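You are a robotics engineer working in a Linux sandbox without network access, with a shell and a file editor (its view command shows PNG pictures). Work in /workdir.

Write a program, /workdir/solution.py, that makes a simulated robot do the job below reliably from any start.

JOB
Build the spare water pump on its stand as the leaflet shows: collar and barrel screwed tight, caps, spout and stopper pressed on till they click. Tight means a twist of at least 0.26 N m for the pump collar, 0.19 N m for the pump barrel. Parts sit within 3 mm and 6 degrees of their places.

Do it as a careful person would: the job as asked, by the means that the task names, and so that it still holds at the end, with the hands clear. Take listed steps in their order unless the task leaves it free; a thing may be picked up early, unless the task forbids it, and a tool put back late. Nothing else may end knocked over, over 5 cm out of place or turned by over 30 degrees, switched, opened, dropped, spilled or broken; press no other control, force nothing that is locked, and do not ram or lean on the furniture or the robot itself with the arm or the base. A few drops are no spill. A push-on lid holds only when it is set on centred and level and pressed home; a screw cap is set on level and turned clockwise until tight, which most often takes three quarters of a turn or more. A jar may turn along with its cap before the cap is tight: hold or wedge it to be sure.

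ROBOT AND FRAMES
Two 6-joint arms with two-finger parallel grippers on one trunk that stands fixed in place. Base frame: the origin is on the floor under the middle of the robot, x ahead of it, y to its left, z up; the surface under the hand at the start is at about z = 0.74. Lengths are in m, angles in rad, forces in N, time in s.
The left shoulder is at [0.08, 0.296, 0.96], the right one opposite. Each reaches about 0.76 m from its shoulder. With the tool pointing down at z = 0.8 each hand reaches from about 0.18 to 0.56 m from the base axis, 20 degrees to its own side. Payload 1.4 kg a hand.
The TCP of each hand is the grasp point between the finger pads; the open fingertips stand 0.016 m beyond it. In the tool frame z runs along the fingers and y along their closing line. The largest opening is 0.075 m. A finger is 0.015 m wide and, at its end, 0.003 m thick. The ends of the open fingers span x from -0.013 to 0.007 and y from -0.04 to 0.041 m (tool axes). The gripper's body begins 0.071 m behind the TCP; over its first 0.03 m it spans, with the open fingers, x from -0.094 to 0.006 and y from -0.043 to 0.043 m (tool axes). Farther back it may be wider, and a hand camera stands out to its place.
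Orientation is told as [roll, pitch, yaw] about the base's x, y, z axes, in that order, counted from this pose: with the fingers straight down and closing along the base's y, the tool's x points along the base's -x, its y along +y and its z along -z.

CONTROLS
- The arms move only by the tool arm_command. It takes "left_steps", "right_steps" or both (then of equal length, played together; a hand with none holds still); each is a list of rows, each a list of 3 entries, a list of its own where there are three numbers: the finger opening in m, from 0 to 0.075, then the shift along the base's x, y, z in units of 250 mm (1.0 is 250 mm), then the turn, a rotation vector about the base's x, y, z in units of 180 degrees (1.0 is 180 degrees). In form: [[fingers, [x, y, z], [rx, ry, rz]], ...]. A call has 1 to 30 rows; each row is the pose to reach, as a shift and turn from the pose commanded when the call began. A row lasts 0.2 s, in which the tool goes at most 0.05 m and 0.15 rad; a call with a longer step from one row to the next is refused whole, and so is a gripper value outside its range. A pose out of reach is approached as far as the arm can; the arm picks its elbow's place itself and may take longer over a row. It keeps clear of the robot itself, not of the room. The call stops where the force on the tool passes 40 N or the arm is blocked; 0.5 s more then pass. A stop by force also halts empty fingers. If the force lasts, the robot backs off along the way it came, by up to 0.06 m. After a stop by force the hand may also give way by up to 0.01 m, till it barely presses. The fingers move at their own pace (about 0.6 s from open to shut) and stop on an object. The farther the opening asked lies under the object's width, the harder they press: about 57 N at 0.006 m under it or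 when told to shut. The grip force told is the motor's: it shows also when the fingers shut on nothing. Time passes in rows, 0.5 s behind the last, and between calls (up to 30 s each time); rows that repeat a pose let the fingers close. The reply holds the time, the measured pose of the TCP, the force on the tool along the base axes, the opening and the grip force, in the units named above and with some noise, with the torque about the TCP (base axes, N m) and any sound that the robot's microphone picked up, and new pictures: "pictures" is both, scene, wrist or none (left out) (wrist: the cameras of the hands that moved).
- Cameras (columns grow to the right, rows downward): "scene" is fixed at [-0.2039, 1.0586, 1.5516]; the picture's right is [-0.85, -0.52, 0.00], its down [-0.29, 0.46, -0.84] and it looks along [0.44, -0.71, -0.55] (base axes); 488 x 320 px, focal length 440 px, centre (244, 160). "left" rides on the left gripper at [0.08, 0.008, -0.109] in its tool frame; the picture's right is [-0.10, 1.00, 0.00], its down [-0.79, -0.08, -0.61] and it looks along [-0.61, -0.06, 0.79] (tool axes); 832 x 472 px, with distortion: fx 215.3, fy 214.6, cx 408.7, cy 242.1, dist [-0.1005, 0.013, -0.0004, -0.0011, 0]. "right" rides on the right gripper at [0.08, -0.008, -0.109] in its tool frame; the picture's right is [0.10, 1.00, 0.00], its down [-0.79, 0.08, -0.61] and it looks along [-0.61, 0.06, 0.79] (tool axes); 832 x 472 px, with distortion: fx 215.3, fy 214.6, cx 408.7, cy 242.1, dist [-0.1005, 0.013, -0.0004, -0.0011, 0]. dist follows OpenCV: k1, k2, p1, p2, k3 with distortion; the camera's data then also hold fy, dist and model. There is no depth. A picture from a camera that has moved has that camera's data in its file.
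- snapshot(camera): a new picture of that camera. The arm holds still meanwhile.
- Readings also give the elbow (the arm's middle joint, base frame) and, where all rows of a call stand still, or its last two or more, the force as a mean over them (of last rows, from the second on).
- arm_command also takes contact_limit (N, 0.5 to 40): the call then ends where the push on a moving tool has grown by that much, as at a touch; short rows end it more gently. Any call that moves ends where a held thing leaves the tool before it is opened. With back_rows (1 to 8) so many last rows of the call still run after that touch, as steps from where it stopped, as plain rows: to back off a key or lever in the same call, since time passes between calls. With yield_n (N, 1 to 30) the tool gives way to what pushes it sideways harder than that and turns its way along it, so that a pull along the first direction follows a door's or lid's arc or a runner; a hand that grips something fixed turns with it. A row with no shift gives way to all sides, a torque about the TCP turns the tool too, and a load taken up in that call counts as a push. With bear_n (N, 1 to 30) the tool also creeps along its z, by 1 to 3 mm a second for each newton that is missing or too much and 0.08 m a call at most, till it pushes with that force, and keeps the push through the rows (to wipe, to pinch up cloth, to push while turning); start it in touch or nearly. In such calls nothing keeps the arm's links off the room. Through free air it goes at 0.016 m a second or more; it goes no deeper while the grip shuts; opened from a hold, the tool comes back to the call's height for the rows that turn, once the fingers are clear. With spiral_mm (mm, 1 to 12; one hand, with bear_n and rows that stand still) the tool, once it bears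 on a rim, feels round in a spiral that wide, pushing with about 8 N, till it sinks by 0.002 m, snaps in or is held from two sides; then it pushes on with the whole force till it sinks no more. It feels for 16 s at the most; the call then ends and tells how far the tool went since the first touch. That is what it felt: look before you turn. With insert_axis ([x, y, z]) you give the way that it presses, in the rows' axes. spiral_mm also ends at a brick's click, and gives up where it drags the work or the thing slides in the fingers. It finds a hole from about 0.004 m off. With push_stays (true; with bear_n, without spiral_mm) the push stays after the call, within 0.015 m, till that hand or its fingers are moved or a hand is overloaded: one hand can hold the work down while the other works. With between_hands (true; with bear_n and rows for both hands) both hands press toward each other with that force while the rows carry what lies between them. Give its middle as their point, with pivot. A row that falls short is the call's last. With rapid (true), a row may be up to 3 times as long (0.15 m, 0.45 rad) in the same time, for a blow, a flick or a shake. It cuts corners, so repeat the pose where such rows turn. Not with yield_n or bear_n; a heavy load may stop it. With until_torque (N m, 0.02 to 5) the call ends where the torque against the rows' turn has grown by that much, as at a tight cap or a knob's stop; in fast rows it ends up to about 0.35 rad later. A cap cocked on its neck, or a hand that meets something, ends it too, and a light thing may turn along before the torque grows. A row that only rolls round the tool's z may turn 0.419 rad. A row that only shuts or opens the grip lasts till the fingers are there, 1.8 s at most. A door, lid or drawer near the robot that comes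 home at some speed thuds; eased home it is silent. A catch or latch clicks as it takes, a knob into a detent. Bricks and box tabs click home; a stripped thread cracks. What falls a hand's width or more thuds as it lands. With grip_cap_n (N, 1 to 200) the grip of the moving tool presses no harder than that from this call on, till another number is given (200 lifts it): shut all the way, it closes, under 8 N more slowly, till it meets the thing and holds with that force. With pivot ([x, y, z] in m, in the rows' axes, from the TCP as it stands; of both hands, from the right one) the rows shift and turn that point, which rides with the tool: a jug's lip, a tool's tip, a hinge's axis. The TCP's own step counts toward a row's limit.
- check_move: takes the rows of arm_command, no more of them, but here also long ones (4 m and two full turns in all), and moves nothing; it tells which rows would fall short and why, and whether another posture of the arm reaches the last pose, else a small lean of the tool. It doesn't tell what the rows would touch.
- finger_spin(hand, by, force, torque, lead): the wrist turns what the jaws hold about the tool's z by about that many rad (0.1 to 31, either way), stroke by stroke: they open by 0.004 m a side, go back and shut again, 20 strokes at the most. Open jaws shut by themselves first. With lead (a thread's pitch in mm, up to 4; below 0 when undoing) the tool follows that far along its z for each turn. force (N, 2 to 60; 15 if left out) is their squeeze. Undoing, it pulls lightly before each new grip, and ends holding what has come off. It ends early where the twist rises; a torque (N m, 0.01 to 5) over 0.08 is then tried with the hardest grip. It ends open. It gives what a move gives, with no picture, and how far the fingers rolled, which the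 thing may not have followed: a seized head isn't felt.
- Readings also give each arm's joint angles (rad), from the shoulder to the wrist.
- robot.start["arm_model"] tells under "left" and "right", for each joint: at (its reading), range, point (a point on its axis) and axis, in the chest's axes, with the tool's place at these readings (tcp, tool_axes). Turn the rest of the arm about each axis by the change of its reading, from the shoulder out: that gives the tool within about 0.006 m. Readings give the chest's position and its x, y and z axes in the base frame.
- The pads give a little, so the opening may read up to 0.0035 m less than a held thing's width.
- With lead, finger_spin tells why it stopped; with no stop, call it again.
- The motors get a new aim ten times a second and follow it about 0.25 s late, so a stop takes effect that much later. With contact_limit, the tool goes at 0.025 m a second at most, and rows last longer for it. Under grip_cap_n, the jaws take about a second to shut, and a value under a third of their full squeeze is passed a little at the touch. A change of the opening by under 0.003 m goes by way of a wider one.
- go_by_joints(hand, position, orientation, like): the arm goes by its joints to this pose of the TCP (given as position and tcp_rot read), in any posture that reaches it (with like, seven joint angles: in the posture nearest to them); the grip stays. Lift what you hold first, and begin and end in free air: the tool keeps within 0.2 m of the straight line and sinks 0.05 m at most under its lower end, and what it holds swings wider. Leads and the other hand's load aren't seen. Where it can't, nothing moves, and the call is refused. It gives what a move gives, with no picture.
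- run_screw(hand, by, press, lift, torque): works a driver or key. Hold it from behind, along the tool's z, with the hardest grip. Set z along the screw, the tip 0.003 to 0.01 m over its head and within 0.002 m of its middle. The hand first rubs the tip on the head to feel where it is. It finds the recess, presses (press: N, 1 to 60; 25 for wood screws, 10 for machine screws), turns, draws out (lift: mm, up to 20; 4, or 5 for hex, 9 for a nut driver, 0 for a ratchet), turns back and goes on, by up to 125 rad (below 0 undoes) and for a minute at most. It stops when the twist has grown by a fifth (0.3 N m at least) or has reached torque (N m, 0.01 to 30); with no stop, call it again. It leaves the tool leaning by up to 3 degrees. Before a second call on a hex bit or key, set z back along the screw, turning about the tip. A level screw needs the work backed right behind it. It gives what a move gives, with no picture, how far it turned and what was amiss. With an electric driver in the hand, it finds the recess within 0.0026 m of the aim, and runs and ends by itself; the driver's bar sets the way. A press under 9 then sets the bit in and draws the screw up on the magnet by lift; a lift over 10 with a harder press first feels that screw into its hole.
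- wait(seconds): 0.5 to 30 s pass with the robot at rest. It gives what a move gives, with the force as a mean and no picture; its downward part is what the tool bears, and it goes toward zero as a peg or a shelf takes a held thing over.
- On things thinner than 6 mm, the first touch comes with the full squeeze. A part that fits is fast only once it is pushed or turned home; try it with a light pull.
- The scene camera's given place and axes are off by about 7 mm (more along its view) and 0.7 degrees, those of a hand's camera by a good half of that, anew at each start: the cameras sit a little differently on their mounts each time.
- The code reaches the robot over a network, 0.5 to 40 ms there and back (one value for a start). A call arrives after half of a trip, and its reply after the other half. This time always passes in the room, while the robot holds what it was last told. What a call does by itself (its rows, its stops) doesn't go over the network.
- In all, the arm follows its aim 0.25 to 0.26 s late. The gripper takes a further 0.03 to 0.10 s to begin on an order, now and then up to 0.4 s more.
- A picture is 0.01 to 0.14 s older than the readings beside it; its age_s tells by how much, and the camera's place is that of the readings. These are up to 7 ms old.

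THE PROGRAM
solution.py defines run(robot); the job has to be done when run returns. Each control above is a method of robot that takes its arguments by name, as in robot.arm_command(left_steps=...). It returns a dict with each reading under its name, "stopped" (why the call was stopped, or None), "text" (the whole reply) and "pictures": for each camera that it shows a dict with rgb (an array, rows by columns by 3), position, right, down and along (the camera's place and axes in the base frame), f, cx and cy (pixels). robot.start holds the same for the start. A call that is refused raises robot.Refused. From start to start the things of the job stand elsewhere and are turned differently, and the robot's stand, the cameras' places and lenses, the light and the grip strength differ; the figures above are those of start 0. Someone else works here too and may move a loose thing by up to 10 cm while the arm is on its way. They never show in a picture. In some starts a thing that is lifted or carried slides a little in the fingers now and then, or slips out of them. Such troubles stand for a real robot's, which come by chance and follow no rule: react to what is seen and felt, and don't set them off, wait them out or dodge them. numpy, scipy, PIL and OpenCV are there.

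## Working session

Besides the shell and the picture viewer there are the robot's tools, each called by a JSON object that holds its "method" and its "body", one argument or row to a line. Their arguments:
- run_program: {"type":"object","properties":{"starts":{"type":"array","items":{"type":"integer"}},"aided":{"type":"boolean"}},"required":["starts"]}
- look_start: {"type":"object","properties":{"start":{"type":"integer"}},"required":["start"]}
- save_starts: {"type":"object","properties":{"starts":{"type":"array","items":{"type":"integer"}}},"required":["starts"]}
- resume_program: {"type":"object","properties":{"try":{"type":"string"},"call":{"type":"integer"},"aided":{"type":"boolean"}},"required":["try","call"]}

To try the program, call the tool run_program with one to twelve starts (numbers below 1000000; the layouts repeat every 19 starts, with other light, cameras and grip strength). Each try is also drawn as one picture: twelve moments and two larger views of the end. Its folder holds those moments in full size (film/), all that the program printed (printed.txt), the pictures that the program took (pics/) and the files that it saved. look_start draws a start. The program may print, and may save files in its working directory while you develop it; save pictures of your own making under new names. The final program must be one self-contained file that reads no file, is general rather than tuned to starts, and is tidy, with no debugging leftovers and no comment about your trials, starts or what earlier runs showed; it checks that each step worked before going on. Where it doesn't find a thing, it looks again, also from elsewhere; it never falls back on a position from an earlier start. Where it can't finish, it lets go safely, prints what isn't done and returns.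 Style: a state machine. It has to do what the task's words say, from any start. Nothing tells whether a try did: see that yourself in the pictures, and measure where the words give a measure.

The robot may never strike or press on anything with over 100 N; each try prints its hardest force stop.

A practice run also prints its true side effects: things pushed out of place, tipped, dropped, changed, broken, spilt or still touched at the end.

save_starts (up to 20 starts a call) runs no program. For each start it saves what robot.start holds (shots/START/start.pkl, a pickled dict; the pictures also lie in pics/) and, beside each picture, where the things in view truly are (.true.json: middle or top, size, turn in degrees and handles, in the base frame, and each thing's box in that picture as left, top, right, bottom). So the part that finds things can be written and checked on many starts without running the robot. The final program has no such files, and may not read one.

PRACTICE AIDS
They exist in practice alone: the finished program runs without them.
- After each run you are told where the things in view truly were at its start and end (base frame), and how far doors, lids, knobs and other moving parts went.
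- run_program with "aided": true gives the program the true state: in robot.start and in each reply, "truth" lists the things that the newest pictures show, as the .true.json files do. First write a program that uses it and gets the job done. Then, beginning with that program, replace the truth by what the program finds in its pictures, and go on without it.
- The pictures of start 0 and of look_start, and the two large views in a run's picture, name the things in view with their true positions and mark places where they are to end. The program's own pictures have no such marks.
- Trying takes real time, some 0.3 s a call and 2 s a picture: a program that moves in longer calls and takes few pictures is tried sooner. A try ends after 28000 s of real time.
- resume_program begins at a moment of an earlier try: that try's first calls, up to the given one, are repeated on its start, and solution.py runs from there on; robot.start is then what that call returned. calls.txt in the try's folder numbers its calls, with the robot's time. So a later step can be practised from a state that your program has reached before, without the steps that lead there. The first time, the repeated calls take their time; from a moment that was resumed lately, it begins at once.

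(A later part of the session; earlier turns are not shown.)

{"method": "run_program", "body": {
  "starts": [136,137,138,139,140,141,142,143,144,145,146,147]
}}

```text
start 136: the program ran to its end; ended at 882 s after 348 calls; force stops 0; side effects: none; picture: runs/046_start136/film.png
truly, at the start (base frame, m): pump stand middle [0.481, 0.025, 0.794], turned -94.0 degrees; neck seal middle [0.303, 0.198, 0.754], turned -80.0 degrees; dip tube middle [0.438, 0.403, 0.791], turned -40.0 degrees; valve pin middle [0.391, -0.097, 0.758], turned 81.0 degrees; coil spring middle [0.312, 0.306, 0.766], turned -105.0 degrees; pump bellows middle [0.312, -0.168, 0.769], turned 143.0 degrees; pump plunger middle [0.458, -0.258, 0.769], turned 71.0 degrees; pump collar middle [0.442, 0.21, 0.766], turned 103.0 degrees; valve cap middle [0.657, 0.254, 0.751], turned -120.0 degrees; pump barrel middle [0.539, -0.4, 0.772], turned 119.0 degrees; push cap middle [0.39, -0.187, 0.758], turned -174.0 degrees; pump spout middle [0.354, -0.24, 0.784], turned -90.0 degrees; vent stopper middle [0.301, -0.399, 0.761], turned 38.0 degrees; pump board middle [0.388, 0.0, 0.759], turned -90.0 degrees; white lead middle [0.494, -0.59, 0.743]; white plug middle [0.585, -0.554, 0.747], turned -90.0 degrees
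truly, at the end (base frame, m): pump stand middle [0.346, 0.006, 0.794], turned -86.0 degrees; dip tube middle [0.346, 0.005, 0.818], turned -89.0 degrees; valve pin middle [0.347, 0.006, 0.859], turned 162.0 degrees; coil spring middle [0.312, 0.306, 0.766], turned -105.0 degrees; pump bellows middle [0.312, -0.168, 0.769], turned 143.0 degrees; pump plunger middle [0.458, -0.258, 0.769], turned 71.0 degrees; pump collar middle [0.347, 0.005, 0.843], turned 22.0 degrees; valve cap middle [0.721, 0.226, 0.751], turned -122.0 degrees; pump barrel middle [0.539, -0.401, 0.772], turned 120.0 degrees; push cap middle [0.39, -0.187, 0.758], turned -174.0 degrees; pump spout middle [0.353, -0.24, 0.784], turned -90.0 degrees; vent stopper middle [0.301, -0.399, 0.761], turned 38.0 degrees; white lead middle [0.494, -0.59, 0.743]; white plug middle [0.585, -0.554, 0.747], turned -90.0 degrees; white plug middle [0.585, -0.626, 0.747], turned -90.0 degrees
The seal is in place.
The collar is in place.
The tube is in place.
The pin is in place.
The valve cap was not at its place; found it again.
Setback: the valve cap has moved.
Setback: no way was found to move the valve cap.
Setback: no way was found to move the valve cap.
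Setback: no way was found to move the valve cap.
Setback: no way was found to move the valve cap.
Setback: the valve cap wasn't found.
Setback: the valve cap wasn't found.
Setback: the valve cap wasn't found.
Not done: valve cap, spring, bellows, plunger, barrel, push cap, spout, stopper.

start 137: the program ran to its end; ended at 1485 s after 579 calls; force stops 0; side effects: none; picture: runs/046_start137/film.png
truly, at the start (base frame, m): pump stand middle [0.401, 0.003, 0.794], turned -134.0 degrees; neck seal middle [0.468, 0.351, 0.754], turned 167.0 degrees; dip tube middle [0.243, 0.243, 0.791], turned -157.0 degrees; valve pin middle [0.491, 0.217, 0.758], turned 84.0 degrees; coil spring middle [0.516, 0.264, 0.762], turned 122.0 degrees; pump bellows middle [0.339, -0.406, 0.769], turned 25.0 degrees; pump plunger middle [0.464, -0.423, 0.766], turned 65.0 degrees; pump collar middle [0.224, 0.061, 0.766], turned 88.0 degrees; valve cap middle [0.297, 0.361, 0.76], turned -43.0 degrees; pump barrel middle [0.366, -0.162, 0.774], turned -174.0 degrees; push cap middle [0.466, -0.257, 0.758], turned 54.0 degrees; pump spout middle [0.303, -0.24, 0.784], turned -90.0 degrees; vent stopper middle [0.198, -0.187, 0.761], turned -24.0 degrees; pump board middle [0.338, 0.0, 0.759], turned -90.0 degrees; pump leaflet middle [0.64, -0.097, 0.873], turned -87.0 degrees; white lead middle [0.444, -0.59, 0.743]
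truly, at the end (base frame, m): pump stand middle [0.348, -0.001, 0.794], turned -137.0 degrees; pump plunger middle [0.348, -0.001, 0.899], turned 141.0 degrees; pump collar middle [0.348, -0.003, 0.843], turned 20.0 degrees; pump barrel middle [0.348, -0.001, 0.871], turned -152.0 degrees; push cap middle [0.348, -0.001, 0.918], turned 91.0 degrees; pump spout middle [0.373, -0.071, 0.879], turned 20.0 degrees; vent stopper middle [0.335, 0.035, 0.863], turned 117.0 degrees; white lead middle [0.444, -0.59, 0.743]; white plug middle [0.535, -0.554, 0.747], turned -90.0 degrees; white plug middle [0.535, -0.626, 0.747], turned -90.0 degrees
Setback: the stand has stuck on its way.
The seal is in place.
The collar is in place.
The tube is in place.
The pin is in place.
The spring was not at its place.
The valve cap is in place.
The spring is in place.
The bellows is in place.
The plunger is in place.
The barrel is in place.
The push cap is in place.
The spout is in place.
The stopper is in place.
The pump is built.

start 138: the program ran to its end; ended at 1281 s after 515 calls; force stops 0; side effects: none; picture: runs/046_start138/film.png
truly, at the start (base frame, m): pump stand middle [0.426, 0.161, 0.794], turned -90.0 degrees; neck seal middle [0.51, 0.277, 0.754], turned -8.0 degrees; dip tube middle [0.256, 0.41, 0.791], turned 7.0 degrees; valve pin middle [0.395, 0.568, 0.758], turned -123.0 degrees; coil spring middle [0.318, 0.399, 0.766], turned -47.0 degrees; pump bellows middle [0.24, 0.132, 0.769], turned 135.0 degrees; pump plunger middle [0.287, 0.02, 0.769], turned -114.0 degrees; pump collar middle [0.417, 0.38, 0.766], turned -73.0 degrees; valve cap middle [0.501, 0.444, 0.76], turned 72.0 degrees; pump barrel middle [0.466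, 0.036, 0.774], turned -24.0 degrees; push cap middle [0.312, 0.304, 0.758], turned -176.0 degrees; pump spout middle [0.34, -0.079, 0.784], turned -90.0 degrees; vent stopper middle [0.364, -0.204, 0.761], turned -43.0 degrees; pump board middle [0.376, 0.161, 0.759], turned -90.0 degrees; pump leaflet middle [0.695, 0.225, 0.873], turned -93.0 degrees
truly, at the end (base frame, m): pump stand middle [0.426, 0.161, 0.794], turned -90.0 degrees; pump plunger middle [0.426, 0.16, 0.899], turned -60.0 degrees; pump collar middle [0.426, 0.162, 0.843], turned -172.0 degrees; pump barrel middle [0.426, 0.161, 0.871], turned -15.0 degrees; push cap middle [0.426, 0.16, 0.918], turned -93.0 degrees; pump spout middle [0.416, 0.235, 0.879], turned -173.0 degrees; vent stopper middle [0.431, 0.123, 0.863], turned 24.0 degrees; white lead middle [0.494, -0.44, 0.743]; white plug middle [0.585, -0.476, 0.747], turned -90.0 degrees; white plug middle [0.585, -0.404, 0.747], turned -90.0 degrees; pump board middle [0.376, 0.161, 0.759], turned -90.0 degrees; red plug middle [0.59, -0.594, 0.747], turned -90.0 degrees
The seal is in place.
The collar is in place.
The tube is in place.
The pin is in place.
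The valve cap is in place.
The spring is in place.
The bellows is in place.
The plunger is in place.
The barrel is in place.
The push cap is in place.
The spout is in place.
The stopper is in place.
The pump is built.

start 139: the program ran to its end; ended at 1413 s after 552 calls; force stops 0; side effects: none; picture: runs/046_start139/film.png
truly, at the start (base frame, m): pump stand middle [0.424, 0.084, 0.794], turned -162.0 degrees; neck seal middle [0.254, 0.483, 0.754], turned -113.0 degrees; dip tube middle [0.199, 0.345, 0.791], turned 72.0 degrees; valve pin middle [0.25, 0.1, 0.758], turned 18.0 degrees; coil spring middle [0.555, 0.356, 0.757], turned 159.0 degrees; pump bellows middle [0.425, -0.081, 0.769], turned 111.0 degrees; pump plunger middle [0.245, 0.011, 0.769], turned -104.0 degrees; pump collar middle [0.414, 0.521, 0.764], turned -72.0 degrees; valve cap middle [0.391, 0.433, 0.76], turned -16.0 degrees; pump barrel middle [0.208, -0.191, 0.774], turned -24.0 degrees; push cap middle [0.266, 0.167, 0.758], turned 40.0 degrees; pump spout middle [0.304, -0.14, 0.784], turned -90.0 degrees; vent stopper middle [0.474, -0.212, 0.761], turned -144.0 degrees; pump board middle [0.338, 0.1, 0.759], turned -90.0 degrees; pump leaflet middle [0.641, 0.083, 0.873], turned -93.0 degrees; white lead middle [0.444, -0.49, 0.743]
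truly, at the end (base frame, m): pump stand middle [0.423, 0.083, 0.794], turned -162.0 degrees; pump plunger middle [0.424, 0.083, 0.899], turned -50.0 degrees; pump collar middle [0.424, 0.085, 0.843], turned 171.0 degrees; pump barrel middle [0.423, 0.083, 0.871], turned 162.0 degrees; push cap middle [0.424, 0.083, 0.918], turned 76.0 degrees; pump spout middle [0.436, 0.157, 0.879], turned 171.0 degrees; vent stopper middle [0.417, 0.046, 0.863], turned -98.0 degrees; white lead middle [0.444, -0.49, 0.743]; white plug middle [0.535, -0.454, 0.747], turned -90.0 degrees; white plug middle [0.535, -0.526, 0.747], turned -90.0 degrees; red plug middle [0.54, -0.644, 0.747], turned -90.0 degrees; loudspeaker middle [0.663, -0.45, 0.816], turned -90.0 degrees
The seal is in place.
The collar is in place.
The stand has shifted.
The stand has shifted.
The tube is in place.
The pin is in place.
The valve cap is in place.
The spring is in place.
The bellows is in place.
The plunger is in place.
The barrel is in place.
The push cap is in place.
The spout is in place.
The stopper is in place.
The pump is built.

start 140: the program ran to its end; ended at 1273 s after 506 calls; force stops 0; side effects: none; picture: runs/046_start140/film.png
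truly, at the start (base frame, m): pump stand middle [0.385, 0.152, 0.794], turned -90.0 degrees; neck seal middle [0.282, 0.549, 0.754], turned 151.0 degrees; dip tube middle [0.48, 0.4, 0.791], turned 83.0 degrees; valve pin middle [0.468, 0.091, 0.758], turned -9.0 degrees; coil spring middle [0.341, 0.259, 0.766], turned 108.0 degrees; pump bellows middle [0.221, 0.202, 0.769], turned -170.0 degrees; pump plunger middle [0.393, -0.084, 0.769], turned -169.0 degrees; pump collar middle [0.438, 0.548, 0.766], turned 80.0 degrees; valve cap middle [0.26, 0.475, 0.76], turned -153.0 degrees; pump barrel middle [0.385, -0.193, 0.774], turned 38.0 degrees; push cap middle [0.353, 0.348, 0.758], turned 110.0 degrees; pump spout middle [0.302, -0.089, 0.784], turned -90.0 degrees; vent stopper middle [0.341, -0.268, 0.752], turned 156.0 degrees; pump board middle [0.335, 0.151, 0.759], turned -90.0 degrees; white lead middle [0.444, -0.44, 0.743]; white plug middle [0.535, -0.404, 0.747], turned -90.0 degrees
truly, at the end (base frame, m): pump stand middle [0.385, 0.152, 0.794], turned -90.0 degrees; pump plunger middle [0.385, 0.152, 0.899], turned -151.0 degrees; pump collar middle [0.386, 0.153, 0.843], turned 157.0 degrees; pump barrel middle [0.385, 0.152, 0.871], turned 75.0 degrees; push cap middle [0.385, 0.152, 0.918], turned 12.0 degrees; pump spout middle [0.415, 0.22, 0.879], turned 156.0 degrees; vent stopper middle [0.37, 0.117, 0.863], turned 177.0 degrees; white lead middle [0.444, -0.44, 0.743]; white plug middle [0.535, -0.476, 0.747], turned -90.0 degrees; white plug middle [0.535, -0.404, 0.747], turned -90.0 degrees; red plug middle [0.54, -0.594, 0.747], turned -90.0 degrees; pump board middle [0.335, 0.151, 0.759], turned -90.0 degrees; loudspeaker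 middle [0.663, -0.4, 0.816], turned -90.0 degrees
The seal is in place.
The collar is in place.
The tube is in place.
The pin is in place.
The valve cap is in place.
The spring is in place.
The bellows was not at its place; found it again.
Setback: the bellows has moved.
The bellows was not at its place; found it again.
Setback: the bellows has moved.
The bellows is in place.
The plunger is in place.
The barrel is in place.
The push cap is in place.
The spout is in place.
The stopper is in place.
The pump is built.

start 141: the program ran to its end; ended at 1467 s after 595 calls; force stops 0; side effects: none; picture: runs/046_start141/film.png
truly, at the start (base frame, m): pump stand middle [0.486, 0.157, 0.794], turned 73.0 degrees; neck seal middle [0.36, 0.165, 0.754], turned 107.0 degrees; dip tube middle [0.323, 0.539, 0.791], turned -150.0 degrees; coil spring middle [0.553, 0.38, 0.766], turned -70.0 degrees; pump bellows middle [0.301, 0.058, 0.769], turned -3.0 degrees; pump plunger middle [0.468, -0.172, 0.769], turned 174.0 degrees; pump collar middle [0.334, 0.261, 0.766], turned 159.0 degrees; valve cap middle [0.498, 0.386, 0.76], turned 173.0 degrees; pump barrel middle [0.335, -0.123, 0.774], turned -106.0 degrees; push cap middle [0.438, 0.351, 0.758], turned 107.0 degrees; pump spout middle [0.404, -0.04, 0.784], turned -90.0 degrees; vent stopper middle [0.358, 0.037, 0.761], turned 12.0 degrees; pump board middle [0.438, 0.2, 0.759], turned -90.0 degrees; white lead middle [0.544, -0.39, 0.743]
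truly, at the end (base frame, m): pump stand middle [0.455, 0.141, 0.794], turned 76.0 degrees; pump plunger middle [0.455, 0.141, 0.899], turned -159.0 degrees; pump collar middle [0.454, 0.14, 0.843], turned -25.0 degrees; pump barrel middle [0.455, 0.141, 0.871], turned -69.0 degrees; push cap middle [0.455, 0.141, 0.918], turned 69.0 degrees; pump spout middle [0.423, 0.074, 0.879], turned -25.0 degrees; vent stopper middle [0.471, 0.176, 0.863], turned -41.0 degrees; white lead middle [0.544, -0.39, 0.743]; pump board middle [0.438, 0.2, 0.759], turned -90.0 degrees; white plug middle [0.635, -0.426, 0.747], turned -90.0 degrees; white plug middle [0.635, -0.354, 0.747], turned -90.0 degrees; red plug middle [0.64, -0.544, 0.747], turned -90.0 degrees
Setback: the stand has stuck on its way.
The seal is in place.
The collar is in place.
The tube is in place.
The pin is in place.
The valve cap is in place.
The spring is in place.
The bellows is in place.
The plunger was not at its place; found it again.
Setback: the plunger has moved.
The plunger was not at its place; found it again.
Setback: the plunger has moved.
The plunger is in place.
The barrel is in place.
The push cap is in place.
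The spout is in place.
The stopper is in place.
The pump is built.

start 142: the program ran to its end; ended at 1558 s after 623 calls; force stops 0; side effects: none; picture: runs/046_start142/film.png
truly, at the start (base frame, m): pump stand middle [0.488, 0.2, 0.794], turned -90.0 degrees; neck seal middle [0.509, 0.585, 0.754], turned 75.0 degrees; dip tube middle [0.592, 0.503, 0.791], turned 90.0 degrees; valve pin middle [0.57, 0.288, 0.758], turned -54.0 degrees; coil spring middle [0.362, 0.265, 0.766], turned 141.0 degrees; pump bellows middle [0.42, -0.19, 0.769], turned 55.0 degrees; pump plunger middle [0.657, -0.142, 0.76], turned -160.0 degrees; pump collar middle [0.367, 0.578, 0.766], turned -44.0 degrees; valve cap middle [0.523, 0.31, 0.76], turned -17.0 degrees; pump barrel middle [0.485, -0.096, 0.774], turned -16.0 degrees; push cap middle [0.365, 0.085, 0.758], turned -125.0 degrees; pump spout middle [0.404, -0.04, 0.784], turned -90.0 degrees; vent stopper middle [0.481, -0.001, 0.761], turned 112.0 degrees; white lead middle [0.544, -0.39, 0.743]; white plug middle [0.635, -0.426, 0.747], turned -90.0 degrees; pump board middle [0.438, 0.2, 0.759], turned -90.0 degrees
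truly, at the end (base frame, m): pump stand middle [0.468, 0.204, 0.794], turned -92.0 degrees; pump collar middle [0.467, 0.202, 0.843], turned -23.0 degrees; pump barrel middle [0.468, 0.204, 0.871], turned 25.0 degrees; push cap middle [0.468, 0.205, 0.918], turned -90.0 degrees; pump spout middle [0.439, 0.135, 0.879], turned -23.0 degrees; white lead middle [0.544, -0.39, 0.743]; pump board middle [0.438, 0.2, 0.759], turned -90.0 degrees; white plug middle [0.635, -0.426, 0.747], turned -90.0 degrees
The seal is in place.
The collar is in place.
The tube is in place.
The pin is in place.
The valve cap is in place.
The spring is in place.
The bellows is in place.
The plunger is in place.
The barrel is in place.
The push cap is in place.
Setback: the spout doesn't go in.
Setback: the spout doesn't go in.
The spout is in place.
The stopper is in place.
The pump is built.

start 143: the program ran to its end; ended at 1429 s after 556 calls; force stops 0; side effects: none; picture: runs/046_start143/film.png
truly, at the start (base frame, m): pump stand middle [0.353, 0.015, 0.794], turned -102.0 degrees; neck seal middle [0.224, 0.355, 0.754], turned 175.0 degrees; dip tube middle [0.228, 0.421, 0.791], turned 0.0 degrees; valve pin middle [0.392, 0.468, 0.758], turned 151.0 degrees; coil spring middle [0.347, 0.575, 0.762], turned 38.0 degrees; pump bellows middle [0.449, -0.107, 0.769], turned -95.0 degrees; pump plunger middle [0.271, -0.244, 0.769], turned -161.0 degrees; pump collar middle [0.307, 0.293, 0.766], turned -154.0 degrees; valve cap middle [0.255, 0.181, 0.76], turned 153.0 degrees; pump barrel middle [0.495, -0.225, 0.774], turned 171.0 degrees; push cap middle [0.236, -0.012, 0.758], turned -94.0 degrees; pump spout middle [0.304, -0.09, 0.784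], turned -90.0 degrees; vent stopper middle [0.216, 0.05, 0.761], turned 13.0 degrees; pump board middle [0.338, 0.15, 0.759], turned -90.0 degrees; pump leaflet middle [0.649, 0.25, 0.873], turned -85.0 degrees; white lead middle [0.444, -0.44, 0.743]
truly, at the end (base frame, m): pump stand middle [0.353, 0.015, 0.794], turned -102.0 degrees; pump plunger middle [0.354, 0.015, 0.899], turned 159.0 degrees; pump collar middle [0.352, 0.016, 0.843], turned -140.0 degrees; pump barrel middle [0.353, 0.015, 0.871], turned -134.0 degrees; push cap middle [0.354, 0.015, 0.918], turned -8.0 degrees; pump spout middle [0.306, 0.072, 0.879], turned -141.0 degrees; vent stopper middle [0.377, -0.014, 0.863], turned 128.0 degrees; white lead middle [0.444, -0.44, 0.743]; white plug middle [0.535, -0.476, 0.747], turned -90.0 degrees; white plug middle [0.535, -0.404, 0.747], turned -90.0 degrees; red plug middle [0.54, -0.594, 0.747], turned -90.0 degrees; pump board middle [0.338, 0.15, 0.759], turned -90.0 degrees
The seal is in place.
The collar is in place.
The spring was not at its place; found it again.
The tube is in place.
The pin is in place.
The valve cap is in place.
The spring is in place.
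The bellows is in place.
The plunger is in place.
The barrel is in place.
The push cap is in place.
The spout is in place.
The stopper is in place.
The pump is built.

start 144: the program ran to its end; ended at 1228 s after 489 calls; force stops 0; side effects: none; picture: runs/046_start144/film.png
truly, at the start (base frame, m): pump stand middle [0.348, 0.082, 0.794], turned 51.0 degrees; neck seal middle [0.211, 0.04, 0.754], turned 176.0 degrees; dip tube middle [0.452, 0.418, 0.791], turned -70.0 degrees; valve pin middle [0.472, 0.171, 0.758], turned 110.0 degrees; coil spring middle [0.222, 0.148, 0.766], turned 38.0 degrees; pump bellows middle [0.396, -0.268, 0.769], turned -144.0 degrees; pump plunger middle [0.411, -0.061, 0.769], turned -108.0 degrees; pump collar middle [0.233, 0.385, 0.766], turned -61.0 degrees; valve cap middle [0.489, 0.044, 0.76], turned -5.0 degrees; pump barrel middle [0.252, -0.109, 0.774], turned 134.0 degrees; push cap middle [0.532, -0.323, 0.749], turned -122.0 degrees; pump spout middle [0.304, -0.19, 0.784], turned -90.0 degrees; vent stopper middle [0.46, -0.241, 0.761], turned -163.0 degrees; pump board middle [0.338, 0.05, 0.759], turned -90.0 degrees; pump leaflet middle [0.636, -0.031, 0.873], turned -94.0 degrees
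truly, at the end (base frame, m): pump stand middle [0.348, 0.083, 0.794], turned 52.0 degrees; pump plunger middle [0.348, 0.083, 0.899], turned -105.0 degrees; pump collar middle [0.348, 0.081, 0.843], turned -2.0 degrees; pump barrel middle [0.348, 0.083, 0.871], turned -168.0 degrees; push cap middle [0.348, 0.083, 0.918], turned -110.0 degrees; pump spout middle [0.346, 0.008, 0.879], turned -1.0 degrees; vent stopper middle [0.349, 0.121, 0.863], turned 170.0 degrees; white lead middle [0.444, -0.54, 0.743]; white plug middle [0.535, -0.504, 0.747], turned -90.0 degrees; white plug middle [0.535, -0.576, 0.747], turned -90.0 degrees; red plug middle [0.54, -0.694, 0.747], turned -90.0 degrees
The seal is in place.
The collar is in place.
The tube is in place.
The pin is in place.
The valve cap is in place.
The spring is in place.
The bellows is in place.
The plunger is in place.
The barrel is in place.
The push cap is in place.
The spout is in place.
The stopper is in place.
The pump is built.

start 145: the program ran to its end; ended at 1481 s after 592 calls; force stops 0; side effects: none; picture: runs/046_start145/film.png
truly, at the start (base frame, m): pump stand middle [0.526, -0.077, 0.794], turned -1.0 degrees; neck seal middle [0.461, 0.302, 0.754], turned 84.0 degrees; dip tube middle [0.565, 0.399, 0.791], turned 28.0 degrees; valve pin middle [0.459, 0.388, 0.758], turned -138.0 degrees; coil spring middle [0.352, 0.221, 0.766], turned 164.0 degrees; pump bellows middle [0.358, -0.005, 0.769], turned -167.0 degrees; pump plunger middle [0.414, -0.186, 0.769], turned -81.0 degrees; pump collar middle [0.383, 0.402, 0.766], turned -103.0 degrees; valve cap middle [0.321, 0.116, 0.76], turned 93.0 degrees; pump barrel middle [0.522, -0.287,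 0.774], turned -26.0 degrees; push cap middle [0.492, -0.419, 0.755], turned 147.0 degrees; pump spout middle [0.403, -0.24, 0.784], turned -90.0 degrees; vent stopper middle [0.311, -0.178, 0.761], turned -138.0 degrees; pump board middle [0.438, 0.0, 0.759], turned -90.0 degrees
truly, at the end (base frame, m): pump stand middle [0.372, -0.045, 0.794], turned -8.0 degrees; pump plunger middle [0.372, -0.045, 0.899], turned -112.0 degrees; pump collar middle [0.37, -0.044, 0.843], turned -116.0 degrees; pump barrel middle [0.372, -0.045, 0.871], turned 8.0 degrees; push cap middle [0.372, -0.045, 0.918], turned -110.0 degrees; pump spout middle [0.305, -0.012, 0.879], turned -116.0 degrees; vent stopper middle [0.406, -0.062, 0.863], turned 169.0 degrees; white lead middle [0.544, -0.59, 0.743]; white plug middle [0.635, -0.554, 0.747], turned -90.0 degrees
The seal is in place.
The collar is in place.
The tube is in place.
The pin is in place.
The valve cap is in place.
The spring is in place.
The bellows is in place.
The plunger is in place.
The barrel is in place.
Setback: the push cap slipped out of the fingers.
The push cap is in place.
The spout is in place.
The stopper is in place.
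The pump is built.

start 146: the program ran to its end; ended at 1981 s after 782 calls; force stops 0; side effects: none; picture: runs/046_start146/film.png
truly, at the start (base frame, m): pump stand middle [0.433, 0.08, 0.794], turned 77.0 degrees; neck seal middle [0.289, 0.064, 0.754], turned 8.0 degrees; dip tube middle [0.353, 0.36, 0.791], turned 119.0 degrees; valve pin middle [0.397, 0.478, 0.749], turned 64.0 degrees; coil spring middle [0.244, 0.184, 0.766], turned 29.0 degrees; pump bellows middle [0.247, -0.102, 0.769], turned -91.0 degrees; pump plunger middle [0.465, -0.15, 0.769], turned -95.0 degrees; pump collar middle [0.485, 0.434, 0.766], turned 20.0 degrees; valve cap middle [0.263, 0.283, 0.76], turned -84.0 degrees; pump barrel middle [0.209, -0.196, 0.774], turned -122.0 degrees; push cap middle [0.556, -0.202, 0.749], turned -59.0 degrees; pump spout middle [0.304, -0.19, 0.784], turned -90.0 degrees; vent stopper middle [0.33, -0.349, 0.761], turned 36.0 degrees; pump board middle [0.338, 0.05, 0.759], turned -90.0 degrees; pump leaflet middle [0.64, 0.088, 0.873], turned -87.0 degrees; white plug middle [0.535, -0.504, 0.747], turned -90.0 degrees
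truly, at the end (base frame, m): pump stand middle [0.435, 0.081, 0.794], turned 76.0 degrees; pump plunger middle [0.435, 0.081, 0.899], turned -85.0 degrees; pump collar middle [0.434, 0.08, 0.843], turned -37.0 degrees; pump barrel middle [0.435, 0.081, 0.871], turned -8.0 degrees; push cap middle [0.435, 0.081, 0.918], turned -48.0 degrees; pump spout middle [0.39, 0.022, 0.879], turned -37.0 degrees; white lead middle [0.444, -0.54, 0.743]; white plug middle [0.535, -0.504, 0.747], turned -90.0 degrees; white plug middle [0.535, -0.576, 0.747], turned -90.0 degrees; red plug middle [0.54, -0.694, 0.747], turned -90.0 degrees; loudspeaker middle [0.663, -0.5, 0.816], turned -90.0 degrees
The seal is in place.
The collar is in place.
The tube is in place.
The pin is in place.
The valve cap is in place.
The spring is in place.
The bellows is in place.
The plunger is in place.
The barrel is in place.
The push cap is in place.
Setback: row 1 steps farther than a row can; nothing moved.
Setback: something is in the way of the right hand.
Setback: the spout doesn't go in.
Setback: the spout doesn't go in.
Setback: the spout doesn't go in.
Setback: the spout doesn't go in.
Setback: the spout doesn't go in.
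The spout is in place.
The stopper is in place.
The pump is built.

start 147: the program ran to its end; ended at 1709 s after 687 calls; force stops 0; side effects: none; picture: runs/046_start147/film.png
truly, at the start (base frame, m): pump stand middle [0.555, -0.014, 0.794], turned -165.0 degrees; neck seal middle [0.353, 0.087, 0.754], turned -133.0 degrees; dip tube middle [0.436, 0.404, 0.791], turned -63.0 degrees; valve pin middle [0.549, 0.146, 0.758], turned -180.0 degrees; coil spring middle [0.632, 0.276, 0.766], turned -142.0 degrees; pump bellows middle [0.505, -0.404, 0.769], turned -171.0 degrees; pump plunger middle [0.355, -0.277, 0.769], turned 101.0 degrees; pump collar middle [0.571, 0.423, 0.763], turned -129.0 degrees; valve cap middle [0.583, 0.21, 0.76], turned -120.0 degrees; pump barrel middle [0.4, -0.16, 0.774], turned 179.0 degrees; push cap middle [0.616, -0.164, 0.758], turned 128.0 degrees; pump spout middle [0.453, -0.242, 0.784], turned -89.0 degrees; vent stopper middle [0.39, -0.017, 0.761], turned -71.0 degrees; pump board middle [0.483, -0.002, 0.759], turned -89.0 degrees
truly, at the end (base frame, m): pump stand middle [0.415, -0.119, 0.794], turned -161.0 degrees; pump plunger middle [0.415, -0.118, 0.899], turned 140.0 degrees; pump collar middle [0.413, -0.118, 0.843], turned -125.0 degrees; pump barrel middle [0.415, -0.119, 0.871], turned -173.0 degrees; push cap middle [0.415, -0.118, 0.918], turned 139.0 degrees; pump spout middle [0.354, -0.076, 0.879], turned -125.0 degrees; vent stopper middle [0.446, -0.141, 0.863], turned -91.0 degrees; white lead middle [0.594, -0.59, 0.743]
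The seal is in place.
The collar is in place.
The tube is in place.
The spring was not at its place.
Setback: the pin doesn't go in.
Setback: the pin doesn't go in.
The pin is in place.
The valve cap is in place.
The spring is in place.
The bellows is in place.
The plunger was not at its place; found it again.
Setback: the plunger has moved.
The plunger was not at its place; found it again.
Setback: the plunger has moved.
The plunger is in place.
The barrel is in place.
The push cap is in place.
The spout is in place.
The stopper is in place.
The pump is built.
```

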